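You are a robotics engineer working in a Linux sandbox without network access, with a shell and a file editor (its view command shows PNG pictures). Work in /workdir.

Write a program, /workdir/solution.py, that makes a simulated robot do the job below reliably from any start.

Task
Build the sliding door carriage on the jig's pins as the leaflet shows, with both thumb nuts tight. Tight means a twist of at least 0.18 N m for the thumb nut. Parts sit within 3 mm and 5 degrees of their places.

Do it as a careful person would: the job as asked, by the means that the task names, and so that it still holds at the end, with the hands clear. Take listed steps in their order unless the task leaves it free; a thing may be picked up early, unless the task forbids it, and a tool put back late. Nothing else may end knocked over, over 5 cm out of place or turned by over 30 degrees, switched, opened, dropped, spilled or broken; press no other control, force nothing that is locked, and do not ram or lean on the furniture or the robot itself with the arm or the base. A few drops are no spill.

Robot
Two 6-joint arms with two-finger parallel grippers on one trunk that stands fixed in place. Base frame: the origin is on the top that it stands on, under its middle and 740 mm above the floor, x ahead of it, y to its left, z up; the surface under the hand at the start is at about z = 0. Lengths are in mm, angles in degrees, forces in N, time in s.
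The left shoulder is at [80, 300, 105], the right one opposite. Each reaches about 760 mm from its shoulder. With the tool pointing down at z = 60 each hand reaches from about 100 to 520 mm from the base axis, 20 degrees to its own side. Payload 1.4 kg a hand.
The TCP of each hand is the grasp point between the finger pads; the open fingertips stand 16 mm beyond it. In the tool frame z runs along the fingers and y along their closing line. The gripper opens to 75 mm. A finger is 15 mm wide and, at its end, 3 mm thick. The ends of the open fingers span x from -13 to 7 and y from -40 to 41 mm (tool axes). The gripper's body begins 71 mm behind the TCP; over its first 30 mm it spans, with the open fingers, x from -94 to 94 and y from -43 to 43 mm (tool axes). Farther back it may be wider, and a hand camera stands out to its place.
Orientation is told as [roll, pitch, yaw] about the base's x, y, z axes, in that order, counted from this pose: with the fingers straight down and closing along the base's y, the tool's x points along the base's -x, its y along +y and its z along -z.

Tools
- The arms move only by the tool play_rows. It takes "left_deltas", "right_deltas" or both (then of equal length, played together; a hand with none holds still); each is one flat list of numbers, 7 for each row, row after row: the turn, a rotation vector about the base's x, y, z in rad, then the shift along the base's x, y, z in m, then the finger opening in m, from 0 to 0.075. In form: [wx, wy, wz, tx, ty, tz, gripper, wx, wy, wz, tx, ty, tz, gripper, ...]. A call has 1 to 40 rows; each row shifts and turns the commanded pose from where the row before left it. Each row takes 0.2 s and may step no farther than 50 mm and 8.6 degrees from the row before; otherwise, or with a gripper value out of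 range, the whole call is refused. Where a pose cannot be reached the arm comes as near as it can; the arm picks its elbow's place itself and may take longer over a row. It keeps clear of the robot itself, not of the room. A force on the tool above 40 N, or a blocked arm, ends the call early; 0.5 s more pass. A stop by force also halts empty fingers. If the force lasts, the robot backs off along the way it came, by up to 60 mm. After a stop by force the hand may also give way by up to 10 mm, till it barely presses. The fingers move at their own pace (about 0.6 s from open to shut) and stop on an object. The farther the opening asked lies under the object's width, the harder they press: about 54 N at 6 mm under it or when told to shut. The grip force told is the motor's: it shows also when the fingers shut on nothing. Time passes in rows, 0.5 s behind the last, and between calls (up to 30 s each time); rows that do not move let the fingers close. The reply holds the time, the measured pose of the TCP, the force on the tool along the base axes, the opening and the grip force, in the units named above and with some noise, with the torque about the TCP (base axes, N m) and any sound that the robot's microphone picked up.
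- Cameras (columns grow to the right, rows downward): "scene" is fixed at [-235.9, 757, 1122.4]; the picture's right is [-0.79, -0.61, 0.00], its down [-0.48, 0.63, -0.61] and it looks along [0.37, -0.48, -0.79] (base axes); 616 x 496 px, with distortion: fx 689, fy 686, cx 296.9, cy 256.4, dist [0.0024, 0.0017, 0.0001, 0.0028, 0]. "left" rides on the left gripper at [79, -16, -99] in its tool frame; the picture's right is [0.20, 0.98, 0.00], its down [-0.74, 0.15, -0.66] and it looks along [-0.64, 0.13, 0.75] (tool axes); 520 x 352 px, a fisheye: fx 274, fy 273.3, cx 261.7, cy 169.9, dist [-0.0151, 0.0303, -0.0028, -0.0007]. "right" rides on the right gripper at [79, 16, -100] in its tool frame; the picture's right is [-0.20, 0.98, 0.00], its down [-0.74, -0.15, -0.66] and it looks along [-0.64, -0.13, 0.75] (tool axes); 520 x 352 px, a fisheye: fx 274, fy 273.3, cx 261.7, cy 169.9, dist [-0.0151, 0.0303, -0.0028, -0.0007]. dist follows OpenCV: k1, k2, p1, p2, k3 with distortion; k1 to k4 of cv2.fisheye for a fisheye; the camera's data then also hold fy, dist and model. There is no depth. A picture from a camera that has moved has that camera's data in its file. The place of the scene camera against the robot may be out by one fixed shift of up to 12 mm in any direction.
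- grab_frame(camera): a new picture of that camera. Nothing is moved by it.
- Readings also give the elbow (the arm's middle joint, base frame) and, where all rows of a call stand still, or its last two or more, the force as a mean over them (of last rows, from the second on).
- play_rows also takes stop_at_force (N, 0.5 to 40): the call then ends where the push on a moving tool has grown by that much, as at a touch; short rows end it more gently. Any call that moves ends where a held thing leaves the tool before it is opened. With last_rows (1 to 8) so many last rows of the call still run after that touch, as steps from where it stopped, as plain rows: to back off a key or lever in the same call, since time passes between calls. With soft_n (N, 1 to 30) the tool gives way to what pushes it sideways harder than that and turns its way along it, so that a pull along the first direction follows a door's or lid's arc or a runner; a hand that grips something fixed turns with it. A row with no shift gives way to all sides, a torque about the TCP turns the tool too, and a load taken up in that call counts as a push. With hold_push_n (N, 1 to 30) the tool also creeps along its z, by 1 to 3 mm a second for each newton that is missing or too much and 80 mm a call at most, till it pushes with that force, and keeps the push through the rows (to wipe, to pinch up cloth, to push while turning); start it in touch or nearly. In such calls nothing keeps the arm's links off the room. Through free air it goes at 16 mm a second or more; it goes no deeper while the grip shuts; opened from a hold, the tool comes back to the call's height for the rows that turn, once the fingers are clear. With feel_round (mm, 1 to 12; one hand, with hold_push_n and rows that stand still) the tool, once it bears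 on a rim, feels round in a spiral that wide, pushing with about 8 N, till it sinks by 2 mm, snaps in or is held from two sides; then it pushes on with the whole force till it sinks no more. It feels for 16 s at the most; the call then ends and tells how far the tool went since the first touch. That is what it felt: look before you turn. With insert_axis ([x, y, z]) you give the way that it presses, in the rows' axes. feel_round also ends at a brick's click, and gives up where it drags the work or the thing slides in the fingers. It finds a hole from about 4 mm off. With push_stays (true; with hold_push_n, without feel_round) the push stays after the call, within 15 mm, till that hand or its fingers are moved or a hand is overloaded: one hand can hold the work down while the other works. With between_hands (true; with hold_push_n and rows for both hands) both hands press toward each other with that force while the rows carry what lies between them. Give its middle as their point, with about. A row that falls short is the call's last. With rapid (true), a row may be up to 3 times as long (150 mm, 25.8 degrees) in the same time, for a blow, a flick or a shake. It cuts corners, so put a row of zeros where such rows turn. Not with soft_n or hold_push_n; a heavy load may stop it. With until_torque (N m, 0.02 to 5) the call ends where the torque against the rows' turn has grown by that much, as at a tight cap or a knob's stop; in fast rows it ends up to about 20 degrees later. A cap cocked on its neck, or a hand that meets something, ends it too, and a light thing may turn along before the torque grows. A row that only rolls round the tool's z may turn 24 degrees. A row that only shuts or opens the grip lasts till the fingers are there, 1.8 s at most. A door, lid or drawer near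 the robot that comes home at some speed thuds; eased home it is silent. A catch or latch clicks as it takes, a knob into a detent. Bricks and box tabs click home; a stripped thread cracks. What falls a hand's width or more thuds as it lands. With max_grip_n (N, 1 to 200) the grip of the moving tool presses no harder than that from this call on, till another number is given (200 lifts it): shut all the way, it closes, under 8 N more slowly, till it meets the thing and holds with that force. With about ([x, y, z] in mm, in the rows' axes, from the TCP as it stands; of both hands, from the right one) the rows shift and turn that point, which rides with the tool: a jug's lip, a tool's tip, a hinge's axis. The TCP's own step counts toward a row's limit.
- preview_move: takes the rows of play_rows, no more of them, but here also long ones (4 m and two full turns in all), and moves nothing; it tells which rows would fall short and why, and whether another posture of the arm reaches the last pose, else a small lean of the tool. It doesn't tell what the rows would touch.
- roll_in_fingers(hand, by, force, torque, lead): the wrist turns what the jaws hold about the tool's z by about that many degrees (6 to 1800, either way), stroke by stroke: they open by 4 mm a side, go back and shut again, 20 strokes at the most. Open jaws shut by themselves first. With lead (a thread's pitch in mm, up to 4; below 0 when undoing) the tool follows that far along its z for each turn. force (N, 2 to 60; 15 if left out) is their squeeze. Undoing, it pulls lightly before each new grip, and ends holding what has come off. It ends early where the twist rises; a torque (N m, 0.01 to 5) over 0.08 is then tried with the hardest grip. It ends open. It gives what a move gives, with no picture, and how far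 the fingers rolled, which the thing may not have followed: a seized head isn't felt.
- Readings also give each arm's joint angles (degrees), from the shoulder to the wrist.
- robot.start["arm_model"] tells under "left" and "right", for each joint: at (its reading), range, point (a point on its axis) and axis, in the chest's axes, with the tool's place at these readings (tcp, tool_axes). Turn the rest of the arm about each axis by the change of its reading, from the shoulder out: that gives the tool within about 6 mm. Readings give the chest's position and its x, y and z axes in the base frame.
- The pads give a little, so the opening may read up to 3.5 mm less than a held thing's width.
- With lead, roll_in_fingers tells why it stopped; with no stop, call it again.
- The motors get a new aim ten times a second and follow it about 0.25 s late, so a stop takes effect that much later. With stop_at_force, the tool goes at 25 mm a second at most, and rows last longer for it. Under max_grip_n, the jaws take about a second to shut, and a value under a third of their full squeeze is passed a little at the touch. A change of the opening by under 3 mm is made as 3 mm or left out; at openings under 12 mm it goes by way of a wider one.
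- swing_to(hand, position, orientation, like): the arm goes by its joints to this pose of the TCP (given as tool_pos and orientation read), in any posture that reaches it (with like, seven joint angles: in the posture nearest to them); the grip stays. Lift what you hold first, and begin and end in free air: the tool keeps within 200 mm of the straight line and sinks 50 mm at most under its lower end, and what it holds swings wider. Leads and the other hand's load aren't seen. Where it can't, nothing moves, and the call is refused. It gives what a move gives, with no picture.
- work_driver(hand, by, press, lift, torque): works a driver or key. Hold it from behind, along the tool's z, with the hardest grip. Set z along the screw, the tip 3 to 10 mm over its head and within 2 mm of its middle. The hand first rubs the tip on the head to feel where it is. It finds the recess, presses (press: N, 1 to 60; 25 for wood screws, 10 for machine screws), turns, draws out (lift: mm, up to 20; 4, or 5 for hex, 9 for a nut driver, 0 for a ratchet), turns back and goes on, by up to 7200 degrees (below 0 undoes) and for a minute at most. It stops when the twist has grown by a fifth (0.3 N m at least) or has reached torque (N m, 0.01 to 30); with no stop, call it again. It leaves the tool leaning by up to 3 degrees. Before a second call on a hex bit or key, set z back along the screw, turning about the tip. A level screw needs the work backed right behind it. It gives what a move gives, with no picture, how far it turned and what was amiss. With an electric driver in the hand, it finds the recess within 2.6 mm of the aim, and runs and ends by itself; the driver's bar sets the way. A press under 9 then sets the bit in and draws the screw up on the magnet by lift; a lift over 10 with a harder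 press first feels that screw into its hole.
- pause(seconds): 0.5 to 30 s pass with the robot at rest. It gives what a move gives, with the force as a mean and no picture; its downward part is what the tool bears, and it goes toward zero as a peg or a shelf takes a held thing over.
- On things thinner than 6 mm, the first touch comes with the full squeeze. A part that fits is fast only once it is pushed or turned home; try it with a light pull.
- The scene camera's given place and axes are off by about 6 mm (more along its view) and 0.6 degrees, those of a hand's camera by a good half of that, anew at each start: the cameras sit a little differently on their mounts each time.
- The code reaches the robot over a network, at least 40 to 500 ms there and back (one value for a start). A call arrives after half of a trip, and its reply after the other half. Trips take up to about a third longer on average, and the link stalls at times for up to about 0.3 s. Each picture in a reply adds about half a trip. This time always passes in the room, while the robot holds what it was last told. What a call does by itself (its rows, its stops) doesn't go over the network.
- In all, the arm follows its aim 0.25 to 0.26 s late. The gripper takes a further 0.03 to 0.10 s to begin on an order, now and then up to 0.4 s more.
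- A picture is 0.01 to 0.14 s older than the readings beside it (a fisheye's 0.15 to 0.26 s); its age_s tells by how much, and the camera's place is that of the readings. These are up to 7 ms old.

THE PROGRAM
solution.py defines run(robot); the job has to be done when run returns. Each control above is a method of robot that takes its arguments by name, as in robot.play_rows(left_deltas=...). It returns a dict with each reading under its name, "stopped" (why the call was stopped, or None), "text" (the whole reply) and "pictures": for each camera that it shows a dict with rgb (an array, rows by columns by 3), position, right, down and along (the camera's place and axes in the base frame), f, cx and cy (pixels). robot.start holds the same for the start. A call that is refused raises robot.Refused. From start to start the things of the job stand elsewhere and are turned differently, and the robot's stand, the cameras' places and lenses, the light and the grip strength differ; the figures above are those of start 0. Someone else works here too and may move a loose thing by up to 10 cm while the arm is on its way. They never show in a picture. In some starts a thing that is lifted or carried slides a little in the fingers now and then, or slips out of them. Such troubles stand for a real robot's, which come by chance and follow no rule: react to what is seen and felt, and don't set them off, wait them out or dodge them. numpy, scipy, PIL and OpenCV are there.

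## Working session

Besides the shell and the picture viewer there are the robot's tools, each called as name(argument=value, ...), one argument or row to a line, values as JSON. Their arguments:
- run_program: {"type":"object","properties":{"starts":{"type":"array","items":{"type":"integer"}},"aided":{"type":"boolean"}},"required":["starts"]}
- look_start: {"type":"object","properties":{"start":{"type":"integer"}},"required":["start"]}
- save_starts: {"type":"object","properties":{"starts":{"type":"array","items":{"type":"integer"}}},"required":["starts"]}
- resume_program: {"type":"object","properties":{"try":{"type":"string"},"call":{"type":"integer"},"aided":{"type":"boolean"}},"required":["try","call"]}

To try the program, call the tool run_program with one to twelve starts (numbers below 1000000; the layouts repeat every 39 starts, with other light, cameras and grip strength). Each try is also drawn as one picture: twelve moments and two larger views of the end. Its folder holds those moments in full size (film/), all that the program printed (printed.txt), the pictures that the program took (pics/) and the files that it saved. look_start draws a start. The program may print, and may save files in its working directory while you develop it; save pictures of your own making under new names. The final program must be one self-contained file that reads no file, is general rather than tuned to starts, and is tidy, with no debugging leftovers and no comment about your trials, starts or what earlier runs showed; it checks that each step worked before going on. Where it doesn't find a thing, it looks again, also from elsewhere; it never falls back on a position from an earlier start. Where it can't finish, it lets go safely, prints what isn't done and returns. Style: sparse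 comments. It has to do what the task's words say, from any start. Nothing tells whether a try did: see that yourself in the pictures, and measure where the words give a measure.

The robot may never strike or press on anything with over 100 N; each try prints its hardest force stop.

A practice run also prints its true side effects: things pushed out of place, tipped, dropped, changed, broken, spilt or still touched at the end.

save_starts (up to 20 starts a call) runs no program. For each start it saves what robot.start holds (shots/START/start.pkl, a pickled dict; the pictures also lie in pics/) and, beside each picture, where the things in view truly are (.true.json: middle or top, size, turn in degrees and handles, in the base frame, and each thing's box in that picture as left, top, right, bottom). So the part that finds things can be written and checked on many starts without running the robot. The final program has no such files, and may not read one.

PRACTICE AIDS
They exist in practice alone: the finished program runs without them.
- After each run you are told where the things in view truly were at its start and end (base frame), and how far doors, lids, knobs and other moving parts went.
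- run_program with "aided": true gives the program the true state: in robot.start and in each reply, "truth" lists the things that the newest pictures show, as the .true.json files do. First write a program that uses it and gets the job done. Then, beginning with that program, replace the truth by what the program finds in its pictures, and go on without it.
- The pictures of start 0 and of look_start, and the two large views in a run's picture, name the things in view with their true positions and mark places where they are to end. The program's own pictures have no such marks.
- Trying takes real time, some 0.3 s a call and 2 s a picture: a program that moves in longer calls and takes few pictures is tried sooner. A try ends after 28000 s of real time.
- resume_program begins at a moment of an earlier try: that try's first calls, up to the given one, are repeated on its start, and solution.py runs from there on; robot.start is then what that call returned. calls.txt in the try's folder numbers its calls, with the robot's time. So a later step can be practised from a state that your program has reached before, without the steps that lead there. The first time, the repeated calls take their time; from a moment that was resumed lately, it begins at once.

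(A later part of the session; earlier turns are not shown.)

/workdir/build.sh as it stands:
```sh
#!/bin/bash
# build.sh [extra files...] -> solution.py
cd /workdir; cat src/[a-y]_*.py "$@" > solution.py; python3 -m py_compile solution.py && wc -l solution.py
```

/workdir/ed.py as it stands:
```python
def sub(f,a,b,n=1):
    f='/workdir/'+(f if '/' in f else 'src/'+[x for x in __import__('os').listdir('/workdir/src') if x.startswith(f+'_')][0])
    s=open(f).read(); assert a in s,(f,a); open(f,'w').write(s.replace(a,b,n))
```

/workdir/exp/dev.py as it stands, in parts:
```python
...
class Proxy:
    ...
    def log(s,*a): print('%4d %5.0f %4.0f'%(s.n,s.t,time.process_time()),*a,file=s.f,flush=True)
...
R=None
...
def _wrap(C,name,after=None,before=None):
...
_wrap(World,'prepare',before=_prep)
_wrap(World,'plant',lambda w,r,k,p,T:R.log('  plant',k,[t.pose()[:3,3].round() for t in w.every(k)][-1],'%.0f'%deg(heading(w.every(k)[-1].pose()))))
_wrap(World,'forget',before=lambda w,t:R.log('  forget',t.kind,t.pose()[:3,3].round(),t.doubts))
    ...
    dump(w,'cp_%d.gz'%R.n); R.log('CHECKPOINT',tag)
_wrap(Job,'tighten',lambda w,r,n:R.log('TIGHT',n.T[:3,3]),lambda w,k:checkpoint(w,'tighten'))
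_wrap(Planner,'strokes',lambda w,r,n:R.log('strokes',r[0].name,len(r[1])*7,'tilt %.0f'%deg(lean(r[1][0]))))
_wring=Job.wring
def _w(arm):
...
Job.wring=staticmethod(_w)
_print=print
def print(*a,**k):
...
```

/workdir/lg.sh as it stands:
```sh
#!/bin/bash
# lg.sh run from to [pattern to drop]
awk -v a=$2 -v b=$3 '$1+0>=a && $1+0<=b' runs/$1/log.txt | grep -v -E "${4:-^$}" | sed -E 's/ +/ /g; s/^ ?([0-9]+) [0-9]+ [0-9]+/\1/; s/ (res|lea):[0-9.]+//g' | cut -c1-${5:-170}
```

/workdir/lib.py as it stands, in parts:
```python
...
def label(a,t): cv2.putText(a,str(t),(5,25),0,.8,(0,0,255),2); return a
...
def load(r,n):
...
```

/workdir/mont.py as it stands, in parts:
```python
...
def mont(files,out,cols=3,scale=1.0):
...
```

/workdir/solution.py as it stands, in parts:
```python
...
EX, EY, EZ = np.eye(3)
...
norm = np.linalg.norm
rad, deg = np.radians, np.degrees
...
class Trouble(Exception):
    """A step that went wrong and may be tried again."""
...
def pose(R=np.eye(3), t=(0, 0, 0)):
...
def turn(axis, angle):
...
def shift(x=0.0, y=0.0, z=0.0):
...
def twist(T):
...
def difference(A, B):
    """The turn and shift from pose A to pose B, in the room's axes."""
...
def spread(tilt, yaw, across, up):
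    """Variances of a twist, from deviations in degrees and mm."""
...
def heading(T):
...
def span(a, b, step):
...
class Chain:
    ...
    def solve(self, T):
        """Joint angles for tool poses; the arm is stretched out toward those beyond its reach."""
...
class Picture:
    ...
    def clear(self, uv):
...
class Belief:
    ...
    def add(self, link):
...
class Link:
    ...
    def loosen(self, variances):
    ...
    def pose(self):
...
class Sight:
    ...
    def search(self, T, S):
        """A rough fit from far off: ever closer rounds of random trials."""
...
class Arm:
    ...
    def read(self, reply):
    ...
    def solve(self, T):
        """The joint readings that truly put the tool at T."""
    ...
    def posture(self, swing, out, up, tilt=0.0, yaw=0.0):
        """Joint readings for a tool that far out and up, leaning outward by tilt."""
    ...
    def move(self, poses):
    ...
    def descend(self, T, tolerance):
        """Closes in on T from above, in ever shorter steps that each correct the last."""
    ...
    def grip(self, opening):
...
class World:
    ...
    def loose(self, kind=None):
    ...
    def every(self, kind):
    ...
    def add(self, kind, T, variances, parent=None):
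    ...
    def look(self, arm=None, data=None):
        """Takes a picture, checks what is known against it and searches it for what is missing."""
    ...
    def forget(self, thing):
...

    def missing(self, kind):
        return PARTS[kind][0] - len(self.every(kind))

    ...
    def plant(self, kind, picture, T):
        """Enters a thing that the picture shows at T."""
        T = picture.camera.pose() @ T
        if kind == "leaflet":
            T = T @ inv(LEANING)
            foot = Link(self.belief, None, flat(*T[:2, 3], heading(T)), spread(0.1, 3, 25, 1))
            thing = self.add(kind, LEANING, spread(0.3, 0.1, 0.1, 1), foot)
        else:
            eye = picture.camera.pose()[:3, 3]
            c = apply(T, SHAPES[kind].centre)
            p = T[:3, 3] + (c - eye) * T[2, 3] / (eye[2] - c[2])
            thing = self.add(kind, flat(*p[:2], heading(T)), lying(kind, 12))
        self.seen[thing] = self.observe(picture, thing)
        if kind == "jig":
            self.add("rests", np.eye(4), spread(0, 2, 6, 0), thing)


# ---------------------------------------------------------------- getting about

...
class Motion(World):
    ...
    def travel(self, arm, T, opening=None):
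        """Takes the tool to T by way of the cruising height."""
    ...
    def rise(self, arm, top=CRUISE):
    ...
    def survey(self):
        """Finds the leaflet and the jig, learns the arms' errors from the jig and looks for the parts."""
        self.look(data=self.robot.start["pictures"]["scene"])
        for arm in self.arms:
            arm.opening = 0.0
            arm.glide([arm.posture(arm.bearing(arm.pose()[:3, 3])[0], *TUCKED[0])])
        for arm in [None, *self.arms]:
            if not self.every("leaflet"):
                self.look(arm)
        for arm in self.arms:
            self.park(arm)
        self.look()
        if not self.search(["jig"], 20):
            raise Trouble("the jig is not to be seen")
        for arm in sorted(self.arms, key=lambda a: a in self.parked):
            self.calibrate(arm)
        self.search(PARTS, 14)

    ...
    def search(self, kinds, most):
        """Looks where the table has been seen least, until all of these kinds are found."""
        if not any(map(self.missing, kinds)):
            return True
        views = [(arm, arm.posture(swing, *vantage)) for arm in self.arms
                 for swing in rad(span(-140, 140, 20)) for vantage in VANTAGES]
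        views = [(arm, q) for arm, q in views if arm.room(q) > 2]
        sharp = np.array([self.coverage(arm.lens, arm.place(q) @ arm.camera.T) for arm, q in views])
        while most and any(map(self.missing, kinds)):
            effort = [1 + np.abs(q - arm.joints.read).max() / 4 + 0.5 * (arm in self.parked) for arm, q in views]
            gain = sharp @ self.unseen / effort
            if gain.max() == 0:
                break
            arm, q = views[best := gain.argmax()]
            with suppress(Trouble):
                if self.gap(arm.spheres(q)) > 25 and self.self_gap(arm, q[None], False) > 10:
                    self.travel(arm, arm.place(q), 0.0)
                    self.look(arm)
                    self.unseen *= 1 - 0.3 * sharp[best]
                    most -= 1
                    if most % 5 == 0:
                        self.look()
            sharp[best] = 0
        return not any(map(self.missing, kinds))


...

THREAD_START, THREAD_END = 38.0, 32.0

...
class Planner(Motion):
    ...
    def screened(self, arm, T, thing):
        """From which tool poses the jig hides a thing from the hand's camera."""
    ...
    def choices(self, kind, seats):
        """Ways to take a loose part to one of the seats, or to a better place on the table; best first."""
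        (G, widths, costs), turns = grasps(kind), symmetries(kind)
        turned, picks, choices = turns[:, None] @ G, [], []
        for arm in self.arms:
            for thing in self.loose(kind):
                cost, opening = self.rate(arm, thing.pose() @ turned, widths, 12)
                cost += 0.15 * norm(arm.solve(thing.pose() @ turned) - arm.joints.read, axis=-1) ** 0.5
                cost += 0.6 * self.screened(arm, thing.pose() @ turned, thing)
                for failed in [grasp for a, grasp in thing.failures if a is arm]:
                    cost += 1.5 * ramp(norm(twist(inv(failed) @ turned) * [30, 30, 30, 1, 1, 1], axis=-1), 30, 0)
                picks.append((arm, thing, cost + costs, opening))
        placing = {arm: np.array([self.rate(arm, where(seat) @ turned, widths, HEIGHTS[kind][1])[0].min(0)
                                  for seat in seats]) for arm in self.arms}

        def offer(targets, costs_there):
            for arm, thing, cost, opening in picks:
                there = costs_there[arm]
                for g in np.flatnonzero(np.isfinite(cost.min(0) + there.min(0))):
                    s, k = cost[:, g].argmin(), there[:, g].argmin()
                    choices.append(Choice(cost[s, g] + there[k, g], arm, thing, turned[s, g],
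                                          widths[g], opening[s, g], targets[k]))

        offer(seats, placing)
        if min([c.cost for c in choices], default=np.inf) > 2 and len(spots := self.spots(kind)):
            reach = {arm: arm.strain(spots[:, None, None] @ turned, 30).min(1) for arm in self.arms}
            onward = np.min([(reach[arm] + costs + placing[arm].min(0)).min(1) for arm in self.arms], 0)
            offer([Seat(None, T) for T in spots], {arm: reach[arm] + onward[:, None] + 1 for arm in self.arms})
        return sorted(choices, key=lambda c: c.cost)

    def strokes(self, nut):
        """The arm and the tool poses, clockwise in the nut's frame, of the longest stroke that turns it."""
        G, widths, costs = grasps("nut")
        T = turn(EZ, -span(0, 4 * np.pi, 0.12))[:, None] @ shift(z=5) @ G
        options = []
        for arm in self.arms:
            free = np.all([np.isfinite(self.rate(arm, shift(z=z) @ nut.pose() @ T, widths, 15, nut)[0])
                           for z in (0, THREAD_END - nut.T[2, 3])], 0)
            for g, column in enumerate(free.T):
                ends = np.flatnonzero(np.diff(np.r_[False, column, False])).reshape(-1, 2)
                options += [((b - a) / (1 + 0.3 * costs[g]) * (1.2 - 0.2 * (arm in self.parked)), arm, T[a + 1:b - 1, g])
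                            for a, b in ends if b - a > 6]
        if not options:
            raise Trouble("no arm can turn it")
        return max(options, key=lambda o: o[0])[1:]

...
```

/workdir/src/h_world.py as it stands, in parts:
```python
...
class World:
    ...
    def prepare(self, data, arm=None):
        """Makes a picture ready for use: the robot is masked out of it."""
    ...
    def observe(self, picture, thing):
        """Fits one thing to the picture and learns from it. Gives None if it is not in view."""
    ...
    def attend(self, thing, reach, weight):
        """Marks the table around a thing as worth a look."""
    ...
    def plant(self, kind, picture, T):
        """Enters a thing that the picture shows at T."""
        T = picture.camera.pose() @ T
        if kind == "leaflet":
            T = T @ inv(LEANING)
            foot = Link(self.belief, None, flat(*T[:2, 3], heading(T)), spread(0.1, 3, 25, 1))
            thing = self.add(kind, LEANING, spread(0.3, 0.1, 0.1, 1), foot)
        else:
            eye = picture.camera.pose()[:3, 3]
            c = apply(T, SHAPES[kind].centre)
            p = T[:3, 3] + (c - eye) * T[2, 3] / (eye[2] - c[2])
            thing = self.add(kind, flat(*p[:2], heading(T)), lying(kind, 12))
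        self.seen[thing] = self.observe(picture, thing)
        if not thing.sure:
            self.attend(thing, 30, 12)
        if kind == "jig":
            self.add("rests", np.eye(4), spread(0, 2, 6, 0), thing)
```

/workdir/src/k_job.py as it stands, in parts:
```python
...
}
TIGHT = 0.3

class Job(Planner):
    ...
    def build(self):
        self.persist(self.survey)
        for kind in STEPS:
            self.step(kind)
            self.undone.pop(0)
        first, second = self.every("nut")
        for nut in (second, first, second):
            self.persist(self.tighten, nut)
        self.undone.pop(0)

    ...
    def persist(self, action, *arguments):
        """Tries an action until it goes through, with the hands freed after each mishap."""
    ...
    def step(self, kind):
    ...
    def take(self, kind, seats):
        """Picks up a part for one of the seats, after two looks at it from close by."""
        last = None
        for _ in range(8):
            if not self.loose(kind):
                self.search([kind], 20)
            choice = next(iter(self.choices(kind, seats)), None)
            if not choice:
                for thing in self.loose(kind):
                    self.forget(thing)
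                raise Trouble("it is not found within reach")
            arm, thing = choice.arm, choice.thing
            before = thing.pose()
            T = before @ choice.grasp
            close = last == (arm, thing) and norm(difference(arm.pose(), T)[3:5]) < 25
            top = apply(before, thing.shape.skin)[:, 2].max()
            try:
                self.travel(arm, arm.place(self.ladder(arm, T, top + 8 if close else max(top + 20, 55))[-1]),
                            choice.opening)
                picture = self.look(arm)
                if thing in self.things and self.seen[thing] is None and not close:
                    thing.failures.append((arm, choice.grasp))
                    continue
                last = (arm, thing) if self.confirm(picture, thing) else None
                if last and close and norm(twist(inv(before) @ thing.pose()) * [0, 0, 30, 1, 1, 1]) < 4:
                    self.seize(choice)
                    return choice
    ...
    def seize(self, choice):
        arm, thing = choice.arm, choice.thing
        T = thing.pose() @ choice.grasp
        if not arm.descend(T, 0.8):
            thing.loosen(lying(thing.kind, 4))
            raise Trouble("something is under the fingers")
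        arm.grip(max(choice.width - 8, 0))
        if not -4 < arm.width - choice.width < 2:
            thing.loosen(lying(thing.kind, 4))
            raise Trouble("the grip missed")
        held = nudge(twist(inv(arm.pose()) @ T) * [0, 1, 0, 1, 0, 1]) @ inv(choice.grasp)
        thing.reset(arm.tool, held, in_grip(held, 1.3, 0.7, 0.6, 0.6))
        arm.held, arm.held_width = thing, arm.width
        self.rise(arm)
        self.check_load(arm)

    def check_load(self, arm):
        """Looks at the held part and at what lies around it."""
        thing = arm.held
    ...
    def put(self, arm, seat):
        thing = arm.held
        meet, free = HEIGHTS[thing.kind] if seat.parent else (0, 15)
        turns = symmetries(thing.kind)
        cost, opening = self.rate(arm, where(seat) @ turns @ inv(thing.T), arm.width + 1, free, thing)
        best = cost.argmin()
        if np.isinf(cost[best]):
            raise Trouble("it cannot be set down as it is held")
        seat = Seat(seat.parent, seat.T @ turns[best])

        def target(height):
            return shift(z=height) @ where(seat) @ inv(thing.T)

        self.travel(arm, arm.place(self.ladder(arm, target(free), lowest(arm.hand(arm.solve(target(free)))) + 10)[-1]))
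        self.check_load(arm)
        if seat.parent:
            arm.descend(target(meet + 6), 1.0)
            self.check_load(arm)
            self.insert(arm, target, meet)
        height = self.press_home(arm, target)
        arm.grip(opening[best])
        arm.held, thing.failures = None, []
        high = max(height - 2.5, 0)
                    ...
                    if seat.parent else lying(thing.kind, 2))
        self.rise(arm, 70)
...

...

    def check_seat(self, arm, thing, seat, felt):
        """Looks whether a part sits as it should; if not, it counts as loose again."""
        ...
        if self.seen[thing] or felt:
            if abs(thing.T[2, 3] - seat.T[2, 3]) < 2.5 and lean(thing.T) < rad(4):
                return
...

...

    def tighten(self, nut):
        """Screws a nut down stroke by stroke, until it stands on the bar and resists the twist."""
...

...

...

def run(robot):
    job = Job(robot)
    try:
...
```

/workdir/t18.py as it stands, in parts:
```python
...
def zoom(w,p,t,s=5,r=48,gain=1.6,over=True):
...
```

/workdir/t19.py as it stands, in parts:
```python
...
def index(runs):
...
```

```bash
cd /workdir; cat > e2.py <<'E'
from ed import sub
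sub('j','THREAD_START, THREAD_END = 38.0, 32.0','THREAD_START, THREAD_END, PITCH = 38.0, 31.0, 1.25\nNOTCH = 0.12')
sub('j','T = turn(EZ, -span(0, 4 * np.pi, 0.12))','T = turn(EZ, -span(0, 4 * np.pi, NOTCH))')
sub('j','cost += 0.6 * self.screened(arm, thing.pose() @ turned, thing)','cost += 0.6 * self.screened(arm, thing.pose() @ turned, thing) + 1.5 * (not thing.sure)')
sub('h','''        if not thing.sure:
            self.attend(thing, 30, 12)
        if kind == "jig":
''','''        if kind == "jig":
            thing.sure = True
''')
sub('h','''            self.add("rests", np.eye(4), spread(0, 2, 6, 0), thing)
''','''            self.add("rests", np.eye(4), spread(0, 2, 6, 0), thing)
        if not thing.sure:
            self.attend(thing, 30, 12)
''')
sub('h','''    def missing(self, kind):''','''    def dismiss(self, thing):
        """Forgets what cannot be taken, and keeps it from being found again for now."""
        self.decoys.append((thing.kind, thing.pose()[:2, 3]))
        self.forget(thing)

    def missing(self, kind):''')
s=open('src/k_job.py').read()
a=s.index('    def tighten(self'); b=s.index('def run(robot)')
s=s[:a]+'''    def tighten(self, side):
        """Screws a nut down stroke by stroke, until it stands on the bar and resists the twist."""
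        self.step("nut")
        nut = max(self.every("nut"), key=lambda t: side * t.T[0, 3])
        arm, stroke = self.strokes(nut)
        turned = turn(EZ, heading(nut.T))[:3, :3]

        def tool(T, lift):
            return shift(*nut.pose()[:3, 3] + lift * EZ) @ pose(nut.parent.pose()[:3, :3] @ turned) @ T

        def aims(poses):
            return shift(*(arm.aim - arm.reading)[:3, 3] / 2) @ arm.chain.tool(arm.solve(poses))

        self.travel(arm, tool(stroke[0], 22), 37.0)
        self.check_seat(arm, nut, THREAD_START)
        for _ in range(int(70 / NOTCH / len(stroke)) + 2):
            arm.descend(tool(stroke[0], 0), 0.8)
            arm.grip(20.0)
            if not -4 < arm.width - 28 < 2:
                nut.loosen(spread(2, 0, 1, 4))
                raise Trouble("the grip missed the nut")
            path = aims(tool(stroke, -3))
            size = 1 if nut.T[2, 3] < THREAD_END + 1.5 else len(path)
            for done in range(size, len(path) + 1, size):
                arm.move([*path[done - size:done], path[done - 1]])
                if firm := arm.torque[2] > TIGHT:
                    break
            arm.grip(37.0)
            nut.T[2, 3] = max(nut.T[2, 3] - PITCH * done * NOTCH / (2 * np.pi), THREAD_END)
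            nut.loosen(spread(0.1, 0, 0.1, 1))
            if firm:
                self.rise(arm, 75)
                self.look(arm)
                if nut.T[2, 3] > THREAD_END + 2.5:
                    raise Trouble("the nut is fast before it is down")
                return
            self.look(arm)
            arm.move(aims(tool(stroke[np.r_[len(stroke) - 1:-1:-1, 0]], 4)))
        raise Trouble("the nut does not get tight")


'''+s[b:]
open('src/k_job.py','w').write(s)
sub('k','TIGHT = 0.3','TIGHT = 0.33')
sub('k','''        first, second = self.every("nut")
        for nut in (second, first, second):
            self.persist(self.tighten, nut)
''','''        for side in (1, -1, 1):
            self.persist(self.tighten, side)
''')
sub('k','''            if not self.loose(kind):
                self.search([kind], 20)
            choice = next(iter(self.choices(kind, seats)), None)
            if not choice:
                for thing in self.loose(kind):
                    self.forget(thing)
                raise Trouble("it is not found within reach")
''','''            for thing in self.loose(kind):
                if len(thing.failures) > 1 + 3 * thing.sure:
                    self.dismiss(thing)
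            if not self.loose(kind) and not self.search([kind], 20):
                self.decoys.clear()
            choice = next(iter(self.choices(kind, seats)), None)
            if not choice:
                for thing in self.loose(kind):
                    self.dismiss(thing)
                raise Trouble("it is not found within reach")
''')
sub('k','''        self.check_load(arm)
        if seat.parent:
            arm.descend(target(meet + 6), 1.0)
''','''        if seat.parent:
            self.check_load(arm)
            arm.descend(target(meet + 6), 1.0)
''')
sub('k','''        if seat.parent:
            self.check_seat(arm, thing, seat, not high)
''','''        if seat.parent:
            self.check_seat(arm, thing, seat.T[2, 3], meet > 10 and not high)
''')
sub('k','def check_seat(self, arm, thing, seat, felt):','def check_seat(self, arm, thing, height, felt=False):')
sub('k','abs(thing.T[2, 3] - seat.T[2, 3]) < 2.5 and','thing.T[2, 3] < height + 2.5 and')
sub('i','''        views = [(arm, arm.posture(swing, *vantage))''','''        self.look()
        views = [(arm, arm.posture(swing, *vantage))''')
s=open('exp/dev.py').read()
a=s.index('_wring=Job.wring'); b=s.index('_print=print')
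s=s[:a]+'''_wrap(Arm,'move',lambda a,r,p:a.torque[2]>.15 and a.opening==20 and not a.held and R.log('   torque',a.torque,a.force))
def _fs(w,r,p,t):
    d=difference(B4[0],t.T)
    if norm(d)>1e-6: R.log('  SLID',t.kind,deg(d[:3]),d[3:])
B4=[None]
_wrap(World,'follow_slide',_fs,lambda w,p,t:B4.__setitem__(0,t.T.copy()))
'''+s[b:]
s=s.replace("R.log('TIGHT',n.T[:3,3])","R.log('TIGHT',[t.T[:3,3] for t in w.every('nut')])")
s=s.replace("'%.0f'%deg(heading(w.every(k)[-1].pose()))))","'%.0f'%deg(heading(w.every(k)[-1].pose())),'' if w.every(k)[-1].sure else '?'))")
open('exp/dev.py','w').write(s)
E
python3 e2.py; ./build.sh exp/dev.py; python3 -m pyflakes solution.py 2>/dev/null | head; python3 -c "import solution"
```

```text
1967 solution.py
```

run_program(
  starts=[0,1,3,4,5,7,8,9,10,11],
)

```text
start 0: the program ran to its end; ended at 1450 s after 760 calls; force stops 0; side effects: none; picture: runs/015_start0/film.png
truly, at the start (base frame, mm): carriage frame middle [237.0, 432.0, 28.0], turned -28.0 degrees; axle bush middle [640.0, 270.0, 10.0], turned 88.0 degrees; grooved door wheel middle [364.0, 190.0, 8.0], turned -152.0 degrees; axle bush middle [487.0, -113.0, 10.0], turned -156.0 degrees; grooved door wheel middle [471.0, 38.0, 8.0], turned 27.0 degrees; anti-jump block middle [556.0, -276.0, 9.0], turned 83.0 degrees; end buffer middle [384.0, -340.0, 9.0], turned 161.0 degrees; track wiper middle [404.0, 260.0, 9.0], turned -68.0 degrees; cover bar middle [344.0, -182.0, 9.0], turned 138.0 degrees; thumb nut middle [499.0, 364.0, 8.0], turned 12.0 degrees; thumb nut middle [340.0, -439.0, 8.0], turned -144.0 degrees; leaflet middle [621.0, 17.0, 133.0], turned -90.0 degrees; taped screw carton middle [750.0, 560.0, 30.0], turned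 -84.0 degrees
truly, at the end (base frame, mm): carriage frame middle [382.0, 20.0, 40.0], turned -90.0 degrees; grooved door wheel middle [371.0, 64.0, 36.0], turned 178.0 degrees; grooved door wheel middle [369.0, -22.0, 36.0], turned -19.0 degrees; anti-jump block middle [361.0, 21.0, 35.0], turned -91.0 degrees; end buffer middle [369.0, -65.0, 35.0], turned -90.0 degrees; track wiper middle [371.0, 104.0, 35.0], turned -91.0 degrees; cover bar middle [370.0, 20.0, 53.0], turned -91.0 degrees; thumb nut middle [370.0, 64.0, 58.0], turned -79.0 degrees; thumb nut middle [370.0, -22.0, 58.0], turned 154.0 degrees
Mishap while fitting the nut: the right arm was stopped: stopped in row 33 (right hand): the held thing left the tool; the commanded pose is now the measured one

start 1: the program ran to its end; ended at 1719 s after 573 calls; force stops 0; side effects: none; picture: runs/015_start1/film.png
truly, at the start (base frame, mm): carriage frame middle [228.0, 293.0, 28.0], turned 25.0 degrees; axle bush middle [335.0, 112.0, 10.0], turned 178.0 degrees; grooved door wheel middle [476.0, 81.0, 8.0], turned 9.0 degrees; axle bush middle [571.0, -430.0, 10.0], turned -130.0 degrees; grooved door wheel middle [248.0, -537.0, 8.0], turned 142.0 degrees; anti-jump block middle [438.0, -290.0, 9.0], turned 51.0 degrees; end buffer middle [341.0, -441.0, 9.0], turned -95.0 degrees; track wiper middle [128.0, -5.0, 9.0], turned 13.0 degrees; cover bar middle [211.0, -135.0, 9.0], turned 139.0 degrees; thumb nut middle [526.0, 322.0, 8.0], turned -27.0 degrees; thumb nut middle [366.0, -492.0, 8.0], turned 74.0 degrees; taped screw carton middle [750.0, 460.0, 30.0], turned -84.0 degrees; leaflet middle [648.0, -69.0, 133.0], turned -84.0 degrees
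truly, at the end (base frame, mm): carriage frame middle [344.0, -29.0, 40.0], turned -92.0 degrees; axle bush middle [335.0, 112.0, 10.0], turned 178.0 degrees; grooved door wheel middle [476.0, 81.0, 8.0], turned 9.0 degrees; axle bush middle [571.0, -430.0, 10.0], turned -130.0 degrees; grooved door wheel middle [248.0, -537.0, 8.0], turned 142.0 degrees; anti-jump block middle [438.0, -290.0, 9.0], turned 51.0 degrees; end buffer middle [341.0, -441.0, 9.0], turned -95.0 degrees; track wiper middle [128.0, -5.0, 9.0], turned 13.0 degrees; cover bar middle [211.0, -135.0, 9.0], turned 139.0 degrees; thumb nut middle [526.0, 322.0, 8.0], turned -27.0 degrees; thumb nut middle [366.0, -492.0, 8.0], turned 74.0 degrees
Mishap while fitting the frame: the right arm was stopped: stopped in row 9 (right hand): the held thing left the tool; the commanded pose is now the measured one
Mishap while fitting the frame: it is not found within reach
Mishap while fitting the frame: it is not found within reach
Mishap while fitting the frame: it is not found within reach
Mishap while fitting the frame: it is not found within reach
Mishap while fitting the frame: it is not found within reach
Mishap while fitting the frame: it is not found within reach
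Mishap while fitting the frame: it is not found within reach
Stopped (too many mishaps). Not done: fitting the frame, fitting the bush, fitting the wheel, fitting the block, fitting the wiper, fitting the buffer, fitting the bar, fitting the nut, tightening the nuts.

start 3: the program did not end by itself; ended at 57 s after 24 calls; force stops 0; side effects: none; picture: runs/015_start3/film.png
truly, at the start (base frame, mm): carriage frame middle [232.0, 132.0, 22.0], turned 92.0 degrees; axle bush middle [423.0, 460.0, 10.0], turned 47.0 degrees; grooved door wheel middle [491.0, 388.0, 8.0], turned 107.0 degrees; axle bush middle [331.0, -320.0, 10.0], turned 50.0 degrees; grooved door wheel middle [326.0, -411.0, 8.0], turned -17.0 degrees; anti-jump block middle [380.0, -269.0, 9.0], turned 85.0 degrees; end buffer middle [380.0, -144.0, 9.0], turned -25.0 degrees; track wiper middle [308.0, 269.0, 9.0], turned -17.0 degrees; cover bar middle [215.0, -172.0, 10.0], turned 150.0 degrees; thumb nut middle [438.0, 211.0, 8.0], turned 47.0 degrees; thumb nut middle [281.0, -56.0, 8.0], turned -11.0 degrees; leaflet middle [626.0, 97.0, 133.0], turned -76.0 degrees
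truly, at the end (base frame, mm): carriage frame middle [232.0, 132.0, 22.0], turned 92.0 degrees; axle bush middle [423.0, 460.0, 10.0], turned 47.0 degrees; grooved door wheel middle [491.0, 388.0, 8.0], turned 107.0 degrees; axle bush middle [331.0, -320.0, 10.0], turned 50.0 degrees; grooved door wheel middle [326.0, -411.0, 8.0], turned -17.0 degrees; anti-jump block middle [380.0, -269.0, 9.0], turned 85.0 degrees; end buffer middle [380.0, -144.0, 9.0], turned -25.0 degrees; track wiper middle [308.0, 269.0, 9.0], turned -17.0 degrees; cover bar middle [215.0, -172.0, 10.0], turned 150.0 degrees; thumb nut middle [438.0, 211.0, 8.0], turned 47.0 degrees; thumb nut middle [281.0, -56.0, 8.0], turned -11.0 degrees; leaflet middle [626.0, 97.0, 133.0], turned -76.0 degrees

start 4: the program ran to its end; ended at 1767 s after 812 calls; force stops 0; side effects: none; picture: runs/015_start4/film.png
truly, at the start (base frame, mm): carriage frame middle [222.0, -151.0, 22.0], turned 60.0 degrees; axle bush middle [460.0, -18.0, 10.0], turned 3.0 degrees; grooved door wheel middle [533.0, 176.0, 8.0], turned -68.0 degrees; axle bush middle [457.0, -80.0, 10.0], turned -89.0 degrees; grooved door wheel middle [237.0, -304.0, 8.0], turned -91.0 degrees; anti-jump block middle [356.0, -553.0, 9.0], turned 77.0 degrees; end buffer middle [448.0, -325.0, 9.0], turned 146.0 degrees; track wiper middle [233.0, 300.0, 9.0], turned -92.0 degrees; cover bar middle [510.0, -485.0, 9.0], turned 177.0 degrees; thumb nut middle [308.0, 61.0, 8.0], turned -8.0 degrees; thumb nut middle [469.0, -163.0, 8.0], turned 149.0 degrees; leaflet middle [608.0, -89.0, 133.0], turned -89.0 degrees; taped screw carton middle [750.0, 410.0, 30.0], turned -84.0 degrees
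truly, at the end (base frame, mm): carriage frame middle [382.0, -129.0, 40.0], turned -90.0 degrees; grooved door wheel middle [371.0, -87.0, 36.0], turned -159.0 degrees; grooved door wheel middle [370.0, -172.0, 36.0], turned -77.0 degrees; anti-jump block middle [361.0, -129.0, 35.0], turned -90.0 degrees; end buffer middle [369.0, -215.0, 35.0], turned -91.0 degrees; track wiper middle [370.0, -46.0, 35.0], turned -91.0 degrees; cover bar middle [371.0, -129.0, 59.0], turned -90.0 degrees; thumb nut middle [308.0, 61.0, 8.0], turned -8.0 degrees; thumb nut middle [469.0, -163.0, 8.0], turned 149.0 degrees
Mishap while fitting the wheel: something is under the fingers
Mishap while fitting the bar: it does not sit in its place
Mishap while fitting the bar: it is not found within reach
Mishap while fitting the bar: it is not found within reach
Mishap while fitting the bar: it is not found within reach
Mishap while fitting the bar: it is not found within reach
Mishap while fitting the bar: it is not found within reach
Mishap while fitting the bar: it is not found within reach
Mishap while fitting the bar: it is not found within reach
Stopped (too many mishaps). Not done: fitting the bar, fitting the nut, tightening the nuts.

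start 5: the simulator could not run this start; take another

start 7: the simulator could not run this start; take another

start 8: the program did not end by itself; ended at 54 s after 19 calls; force stops 0; side effects: none; picture: runs/015_start8/film.png
truly, at the start (base frame, mm): carriage frame middle [117.0, 110.0, 22.0], turned -11.0 degrees; axle bush middle [210.0, 243.0, 10.0], turned -88.0 degrees; grooved door wheel middle [312.0, 397.0, 8.0], turned 159.0 degrees; axle bush middle [321.0, -195.0, 10.0], turned 8.0 degrees; grooved door wheel middle [292.0, -83.0, 8.0], turned 47.0 degrees; anti-jump block middle [385.0, -190.0, 9.0], turned -29.0 degrees; end buffer middle [498.0, -303.0, 9.0], turned 109.0 degrees; track wiper middle [395.0, 307.0, 9.0], turned 162.0 degrees; cover bar middle [264.0, -248.0, 9.0], turned 91.0 degrees; thumb nut middle [410.0, 450.0, 8.0], turned -159.0 degrees; thumb nut middle [396.0, -106.0, 8.0], turned -121.0 degrees; leaflet middle [563.0, -18.0, 133.0], turned -95.0 degrees; taped screw carton middle [650.0, 610.0, 30.0], turned -84.0 degrees
truly, at the end (base frame, mm): carriage frame middle [117.0, 110.0, 22.0], turned -11.0 degrees; axle bush middle [210.0, 243.0, 10.0], turned -88.0 degrees; grooved door wheel middle [312.0, 397.0, 8.0], turned 159.0 degrees; axle bush middle [321.0, -195.0, 10.0], turned 8.0 degrees; grooved door wheel middle [292.0, -83.0, 8.0], turned 47.0 degrees; anti-jump block middle [385.0, -190.0, 9.0], turned -29.0 degrees; end buffer middle [498.0, -303.0, 9.0], turned 109.0 degrees; track wiper middle [395.0, 307.0, 9.0], turned 162.0 degrees; cover bar middle [264.0, -248.0, 9.0], turned 91.0 degrees; thumb nut middle [410.0, 450.0, 8.0], turned -159.0 degrees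; thumb nut middle [396.0, -106.0, 8.0], turned -121.0 degrees

start 9: the program ran to its end; ended at 1415 s after 730 calls; force stops 0; side effects: none; picture: runs/015_start9/film.png
truly, at the start (base frame, mm): carriage frame middle [315.0, 474.0, 29.0], turned 82.0 degrees; axle bush middle [162.0, 99.0, 10.0], turned -98.0 degrees; grooved door wheel middle [489.0, 372.0, 8.0], turned 3.0 degrees; axle bush middle [252.0, -118.0, 10.0], turned 113.0 degrees; grooved door wheel middle [418.0, -169.0, 8.0], turned -115.0 degrees; anti-jump block middle [278.0, 9.0, 9.0], turned 125.0 degrees; end buffer middle [180.0, -26.0, 9.0], turned -57.0 degrees; track wiper middle [274.0, 144.0, 9.0], turned 53.0 degrees; cover bar middle [181.0, -174.0, 9.0], turned -73.0 degrees; thumb nut middle [169.0, 147.0, 8.0], turned -6.0 degrees; thumb nut middle [464.0, -250.0, 8.0], turned -35.0 degrees; leaflet middle [628.0, 86.0, 133.0], turned -110.0 degrees
truly, at the end (base frame, mm): carriage frame middle [382.0, 71.0, 40.0], turned -90.0 degrees; grooved door wheel middle [370.0, 113.0, 36.0], turned -72.0 degrees; grooved door wheel middle [370.0, 28.0, 36.0], turned -86.0 degrees; anti-jump block middle [361.0, 71.0, 35.0], turned -90.0 degrees; end buffer middle [370.0, -15.0, 35.0], turned -90.0 degrees; track wiper middle [370.0, 154.0, 35.0], turned -91.0 degrees; cover bar middle [370.0, 70.0, 53.0], turned -91.0 degrees; thumb nut middle [370.0, 114.0, 58.0], turned 10.0 degrees; thumb nut middle [370.0, 28.0, 58.0], turned -138.0 degrees
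Mishap while fitting the frame: it cannot be set down as it is held
Mishap while fitting the frame: it cannot be set down as it is held
Mishap while fitting the frame: it cannot be set down as it is held
Mishap while fitting the frame: it cannot be set down as it is held
Mishap while fitting the frame: it cannot be set down as it is held

start 10: the program ran to its end; ended at 353 s after 196 calls; force stops 0; side effects: none; picture: runs/015_start10/film.png
truly, at the start (base frame, mm): carriage frame middle [155.0, 122.0, 22.0], turned 0.0 degrees; axle bush middle [304.0, 243.0, 10.0], turned 29.0 degrees; grooved door wheel middle [455.0, 315.0, 8.0], turned -145.0 degrees; axle bush middle [423.0, -183.0, 10.0], turned 155.0 degrees; grooved door wheel middle [375.0, -263.0, 8.0], turned 172.0 degrees; anti-jump block middle [389.0, -340.0, 9.0], turned -128.0 degrees; end buffer middle [277.0, -20.0, 9.0], turned -152.0 degrees; track wiper middle [379.0, 374.0, 9.0], turned 70.0 degrees; cover bar middle [160.0, -30.0, 9.0], turned 105.0 degrees; thumb nut middle [470.0, -1.0, 8.0], turned 25.0 degrees; leaflet middle [648.0, 3.0, 133.0], turned -86.0 degrees
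truly, at the end (base frame, mm): carriage frame middle [214.0, 117.0, 22.0], turned -60.0 degrees; axle bush middle [304.0, 243.0, 10.0], turned 29.0 degrees; grooved door wheel middle [455.0, 315.0, 8.0], turned -145.0 degrees; axle bush middle [423.0, -183.0, 10.0], turned 155.0 degrees; grooved door wheel middle [375.0, -263.0, 8.0], turned 172.0 degrees; anti-jump block middle [389.0, -340.0, 9.0], turned -128.0 degrees; end buffer middle [277.0, -20.0, 9.0], turned -152.0 degrees; track wiper middle [379.0, 374.0, 9.0], turned 70.0 degrees; cover bar middle [160.0, -30.0, 9.0], turned 105.0 degrees; thumb nut middle [526.0, 402.0, 8.0], turned 4.0 degrees; thumb nut middle [470.0, -1.0, 8.0], turned 25.0 degrees
Mishap while fitting the frame: it cannot be set down as it is held
Mishap while fitting the frame: it cannot be set down as it is held
Mishap while fitting the frame: it cannot be set down as it is held
Mishap while fitting the frame: it cannot be set down as it is held
Mishap while fitting the frame: it cannot be set down as it is held
Mishap while fitting the frame: it cannot be set down as it is held
Mishap while fitting the frame: it cannot be set down as it is held
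Mishap while fitting the frame: it cannot be set down as it is held
Stopped (too many mishaps). Not done: fitting the frame, fitting the bush, fitting the wheel, fitting the block, fitting the wiper, fitting the buffer, fitting the bar, fitting the nut, tightening the nuts.

start 11: the simulator could not run this start; take another
```

```bash
cd /workdir; ls runs/015_start3 runs/015_start5 | tr '\n' ' '; cat runs/015_start3/printed.txt | tail -5; tail -4 runs/015_start3/log.txt; tail -3 runs/015_start8/log.txt;  tail -3 runs/015_start5/log.txt; free -m; dmesg 2>/dev/null | tail -3; cat /sys/fs/cgroup/memory.max /sys/fs/cgroup/memory.events /sys/fs/cgroup/memory.peak 2>/dev/null
```

```text
runs/015_start3: L0000.jpg L0007.jpg L0010.jpg L0012.jpg L0014.jpg L0019.jpg L0021.jpg L0023.jpg L0024.jpg W0000.gz W0007.gz W0010.gz W0012.gz W0014.gz W0019.gz W0021.gz W0023.gz W0024.gz calls.txt film film.png log.txt pics printed.txt solution.py  runs/015_start5: L0000.jpg L0007.jpg L0010.jpg L0012.jpg L0014.jpg L0019.jpg L0021.jpg W0000.gz W0007.gz W0010.gz W0012.gz W0014.gz W0019.gz W0021.gz W0023.gz log.txt pics printed.txt solution.py   19    46    8 look r jig:0.87 fra:0.77 wip:0.78 buf:0.61 whe:0.81 nut:0.56 res:0.84 lea:0.98 
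  21    50    9 look r jig:0.94 fra:0.84 wip:0.78 res:0.81 lea:0.94 
  23    56    9 look r jig:0.84 buf:0.73 whe:0.74 nut:0.80 nut:0.65 bus:0.61 lea:0.98 
  24    56   10 look s jig:0.90 fra:0.85 bar:0.88 blo:0.85 buf:0.74 whe:0.84 nut:0.80 nut:0.82 res:0.87 lea:0.94 
  15    39   19 look l jig:0.91 blo:0.93 wip:0.92 buf:0.77 whe:0.92 whe:0.93 nut:0.70 nut:0.85 bus:0.60 bus:0.71 
  17    45   20   plant frame [120. 110.  -1.] -11 
  17    45   20 look l jig:0.89 buf:0.38 nut:0.81 res:0.87 fra:0.90 
  19    51    9   plant bush [284.  18.  -0.] 0 
  19    51    9 look r jig:0.91 fra:0.93 blo:0.78 wip:0.73 buf:0.79 whe:0.74 nut:0.70 nut:0.83 res:0.95 lea:0.98 bus:0.81 
  21    55    9 look r jig:0.93 fra:0.87 nut:0.66 nut:0.78 bus:0.73 bus:0.76 res:0.91 lea:0.98 
               total        used        free      shared  buff/cache   available
Mem:            3984         347        3460          13         400        3636
Swap:              0           0           0
```

```bash
cd /workdir; cat > t26.py <<'E'
import glob,os,sys,numpy as np
for d in sorted(glob.glob('runs/%s_start*'%sys.argv[1])):
    L={int(l.split()[0]):(float(l.split()[1]),float(l.split()[2])) for l in open(d+'/log.txt') if ' look ' in l}
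    F=[(int(f[-8:-4]),os.path.getmtime(f)) for f in sorted(glob.glob(d+'/L*.jpg'))]
    F=[f for f in F if f[0] in L]
    if len(F)<20: continue
    A=np.array([(1,b[0]-a[0]-1,L[b[0]][0]-L[a[0]][0],b[1]-a[1]) for a,b in zip(F,F[1:])])
    c=np.linalg.lstsq(A[:,:3],A[:,3],rcond=None)[0]
    print(d,'pics',len(F),'real %.0f'%A[:,3].sum(),'sim %.0f'%A[:,2].sum(),'cpu',L[F[-1][0]][1],'per pic/call/simsec',c.round(2))
E
python3 t26.py 015; python3 t26.py 014; python3 t26.py 013; python3 t26.py 010
```

```text
runs/015_start0 pics 115 real 4610 sim 1443 cpu 282.0 per pic/call/simsec [10.09 -2.41  3.47]
runs/015_start1 pics 195 real 4165 sim 1711 cpu 350.0 per pic/call/simsec [12.21 -4.93  2.14]
runs/015_start10 pics 32 real 1807 sim 330 cpu 184.0 per pic/call/simsec [ 80.72 -17.6    6.05]
runs/015_start4 pics 229 real 4505 sim 1760 cpu 316.0 per pic/call/simsec [10.36 -1.42  1.69]
runs/015_start7 pics 42 real 1975 sim 409 cpu 175.0 per pic/call/simsec [-97.23 -35.93  29.25]
runs/015_start9 pics 124 real 4571 sim 1408 cpu 282.0 per pic/call/simsec [17.61  0.08  1.67]
runs/014_start0 pics 74 real 930 sim 561 cpu 34.0 per pic/call/simsec [1.62 0.55 1.11]
runs/014_start1 pics 123 real 2258 sim 1376 cpu 69.0 per pic/call/simsec [-1.45  0.17  1.7 ]
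runs/014_start2 pics 134 real 2873 sim 1518 cpu 59.0 per pic/call/simsec [-1.62  0.28  1.9 ]
runs/014_start3 pics 62 real 767 sim 534 cpu 37.0 per pic/call/simsec [2.36 0.42 0.98]
runs/014_start4 pics 61 real 517 sim 337 cpu 33.0 per pic/call/simsec [2.01 0.69 0.81]
runs/014_start5 pics 100 real 1683 sim 943 cpu 63.0 per pic/call/simsec [-0.86 -0.17  1.96]
runs/014_start6 pics 151 real 3632 sim 1932 cpu 72.0 per pic/call/simsec [-0.68  0.19  1.85]
runs/014_start7 pics 82 real 924 sim 549 cpu 45.0 per pic/call/simsec [3.5  0.83 0.71]
```

```bash
cd /workdir; ./lg.sh 015_start10 20 70 'descended|    at' 140 | head -40
```

```text
21 look r jig:0.93 fra:0.87 nut:0.49 bus:0.59 
23 look r jig:0.88 wip:0.71 buf:0.95 whe:0.90 nut:0.71 nut:0.73 bus:0.68 
23 CHECKPOINT frame
23 plan frame 0.34 left [157.7 109.6 0.5] tilt 0 w52/68 seat [ 0. -11. 18.]
28 look l jig:0.94 fra:0.84 bar:0.88 buf:0.89 bus:0.61 
28 plan frame 0.20 left [157.8 110.1 -0.3] tilt 0 w52/68 seat [ 0. -11. 18.]
30 look l fra:0.83 bar:0.87 buf:0.79 bus:0.61 
34 grip 44.0 -> 51.6 [ 0. -1. -0.1] 50.6
36 look l jig:0.89 fra:0.73 bar:0.87 wip:0.78 buf:0.92 bus:0.58 held [-0.24 0. -0. -0.81 -0.03 -0.52]
36 PRINT Mishap while fitting the frame: it cannot be set down as it is held
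39 home
44 homed 0.9
45 grip 68.6 -> 68.6 [ 0.2 -0.7 -0.5] 0.0
46 PUT frame [206. 112. 0.] tilt 0.0 yaw -60.0
47 plan frame 0.15 left [206. 112. 0.] tilt 0 w52/68 seat [ 0. -11. 18.]
49 look l jig:0.95 fra:0.87 bar:0.92 buf:0.93 bus:0.79 
49 plan frame 0.14 left [206.3 111.3 -0.9] tilt 0 w52/68 seat [ 0. -11. 18.]
51 look l jig:0.96 fra:0.87 bar:0.90 buf:0.92 bus:0.81 
55 grip 44.0 -> 51.6 [ 0.5 -1.8 0.5] 41.6
57 look l jig:0.94 fra:0.83 bar:0.92 bus:0.79 held [ 0.21 0.13 -0.13 0.25 -0.17 -1.58]
57 PRINT Mishap while fitting the frame: it cannot be set down as it is held
59 home
64 homed 0.7
65 grip 68.6 -> 68.8 [-0.5 -0.7 -0.9] 0.0
66 PUT frame [206. 112. 0.] tilt 0.0 yaw -60.0
67 plan frame 0.14 left [206. 112. 0.] tilt 0 w52/68 seat [ 0. -11. 18.]
69 look l jig:0.96 fra:0.87 bar:0.93 buf:0.90 bus:0.83 
69 plan frame 0.14 left [205.8 112.2 -0.9] tilt 0 w52/68 seat [ 0. -11. 18.]
```

```bash
cd /workdir; grep -n -E "CHECKPOINT|PRINT|SLID|PUT|homed" runs/015_start4/log.txt | sed -E 's/ +/ /g; s/^[0-9]+://' | cut -c1-110 | head -44 | tail -36; n=$(grep "insert bar" runs/015_start4/log.txt | head -1 | awk '{print $1}'); ./lg.sh 015_start4 $((n-6)) $((n+40)) 'descended' 130 | head -50
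```

```text
 63 163 168 CHECKPOINT frame
 90 208 170 homed 0.7
 93 211 170 PUT frame [-1.07 -9.81 18.88] tilt 0.3 yaw -0.2
 93 211 170 CHECKPOINT bush
 108 236 173 SLID bush [ 0.02 -3.29 -0. ] [-0.62 -0.04 0.31]
 125 256 174 homed -0.7
 128 260 174 PUT bush [-42.5 -0.34 7.97] tilt 0.5 yaw 120.0
 156 296 176 homed -1.8
 159 300 176 PUT bush [43.02 -0.29 7.98] tilt 0.1 yaw 120.0
 159 300 176 CHECKPOINT wheel
 186 334 179 homed -1.4
 189 338 180 PUT wheel [42.61 0.01 10.11] tilt 0.2 yaw 105.0
 199 358 181 PRINT Mishap while fitting the wheel: something is under the fingers
 237 448 256 homed -0.1
 240 452 256 PUT wheel [-42.29 -0.09 10.21] tilt 0.3 yaw -0.0
 240 452 256 CHECKPOINT block
 270 503 257 homed -1.2
 273 506 258 PUT block [0.15 0.11 7.88] tilt 0.2 yaw 0.7
 273 506 258 CHECKPOINT wiper
 308 561 260 homed -0.7
 311 564 260 PUT wiper [-76.68 -0.1 7.65] tilt 0.2 yaw -0.2
 311 564 260 CHECKPOINT buffer
 339 611 262 homed -0.9
 342 615 262 PUT buffer [77.23 -0.26 7.88] tilt 0.2 yaw -0.3
 342 615 262 CHECKPOINT bar
 374 665 264 homed 4.6
 377 668 264 PRINT Mishap while fitting the bar: it does not sit in its place
 378 670 264 PRINT Mishap while fitting the bar: it is not found within reach
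 454 843 273 PRINT Mishap while fitting the bar: it is not found within reach
 528 1027 282 PRINT Mishap while fitting the bar: it is not found within reach
 599 1218 290 PRINT Mishap while fitting the bar: it is not found within reach
 669 1393 299 PRINT Mishap while fitting the bar: it is not found within reach
 740 1576 307 PRINT Mishap while fitting the bar: it is not found within reach
 810 1760 316 PRINT Mishap while fitting the bar: it is not found within reach
 810 1760 316 PRINT Stopped (too many mishaps). Not done: fitting the bar, fitting the nut, tightening the nut
357 look r jig:0.85 bar:0.79 blo:0.73 nut:0.65 nut:0.56 held [ 0.08 -0.42 -0.03 0.02 -0.02 -0.96]
361 look r jig:0.86 bar:0.87 blo:0.84 nut:0.75 nut:0.60 held [ 0.06 -0.58 -0.07 0.03 -0.02 -1.1 ]
361 insert bar 17
362 at [ 0.5 0.75 19.31] lag [0.77 0.1 2.7 ] F [ 0.7 -0.2 -1.1] w 7.3 1
363 at [ 0.47 0.09 18.63] lag [1.19 0.19 2.41] F [ 0.4 1. -0.8] w 7.3 1
364 at [-0.77 -0.04 16.62] lag [0.36 0.13 0.5 ] F [ 0.6 -0.1 -0.2] w 7.3 1
365 at [-0.67 -0.14 16.63] lag [-0.3 0. 0.51] F [-0.3 0.1 -0.2] w 7.3 1
366 at [-0.47 -0.35 16.53] lag [-0.76 -0.33 0.43] F [-0.1 0.7 -0.6] w 7.3 1
367 at [-0.57 -0.24 16.63] lag [-1.33 -0.55 0.54] F [ 0.6 0. -0.5] w 7.3 1
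368 at [ 0.49 -0.35 15.55] lag [-0.89 -0.88 -0.44] F [-2.1 -0.2 -1.3] w 7.3 1
369 at [ 0.28 0.17 15.64] lag [-0.61 -0.68 -0.31] F [ 0. -0.7 -1.2] w 7.3 1
370 at [ 0.42 0.77 13.43] lag [-0.21 0.09 1.18] F [ 1.5 0.9 -0.1] w 7.3 2
370 home
371 at [1.11 0.41 4.8 ] lag [ 0.46 -0.25 1.97] F [-0.8 -0.4 1. ] w 7.3 2
372 at [1.11 0.31 4.81] lag [ 0.49 -0.36 5.34] F [-0.4 0.2 2.6] w 7.3 1
373 at [1.03 0.61 4.63] lag [ 0.39 -0.06 5.14] F [ 0.4 -0.3 1. ] w 7.3 10
374 at [1.03 0.51 4.73] lag [ 0.39 -0.16 2.24] F [-0.6 -0.4 -0.3] w 7.3 1
374 homed 4.6
375 grip 24.3 -> 24.1 [-0.7 -1.5 0.5] 0.1
377 look r jig:0.86 bar:0.80 blo:0.80 nut:0.66 
377 PRINT Mishap while fitting the bar: it does not sit in its place
378 plan bar none
378 forget bar [ 367. -131. 50.] 0
378 PRINT Mishap while fitting the bar: it is not found within reach
380 look s jig:0.85 fra:0.70 blo:0.62 wip:0.64 buf:0.36 whe:0.60 whe:0.57 nut:0.70 
382 look r jig:0.78 fra:0.69 blo:0.42 buf:0.42 whe:0.00 whe:0.49 nut:0.65 
384 look r jig:0.78 buf:0.59 nut:0.68 
386 look r jig:0.89 blo:0.48 wip:0.42 whe:0.00 nut:0.75 
392 look l 
395 look l 
396 look s jig:0.84 fra:0.67 blo:0.52 wip:0.67 buf:0.38 whe:0.58 whe:0.57 nut:0.76 
399 look l 
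```

```bash
cd /workdir; export OMP_NUM_THREADS=1 OPENBLAS_NUM_THREADS=1; cat > z.py <<'E'
from t18 import *
# z.py kind radius scale run:call ...
kind,r_,s_=sys.argv[1],int(sys.argv[2]),float(sys.argv[3]); out=[]
for a in sys.argv[4:]:
    r,n=a.split(':'); r=r.replace('_','_start'); raw=n.endswith('r'); n=int(n.rstrip('r')); w,arm,d=load(r,n); p=w.prepare(d,arm)
    t=arm.held if kind=='held' else w.every(kind.rstrip('01'))[int(kind[-1]) if kind[-1] in '01' else 0]
    if not raw:
        for k in w.every('jig')+[t]: w.observe(p,k)
    out.append(label(zoom(w,p,t,s_,r_,1.2,not raw),n))
mont(out,'v/m.png',min(len(out),int(1500/(2*r_*s_))),1)
E
grep " look " runs/015_start4/log.txt | awk '$1>335 && $1<390 {printf "%s ",$1}'; python3 z.py frame 120 2 015_4:342r 015_4:377r 015_4:382r 015_4:384r 015_4:386r 015_4:357r
```

```text
342 344 346 353 357 361 377 380 382 384 386 
```

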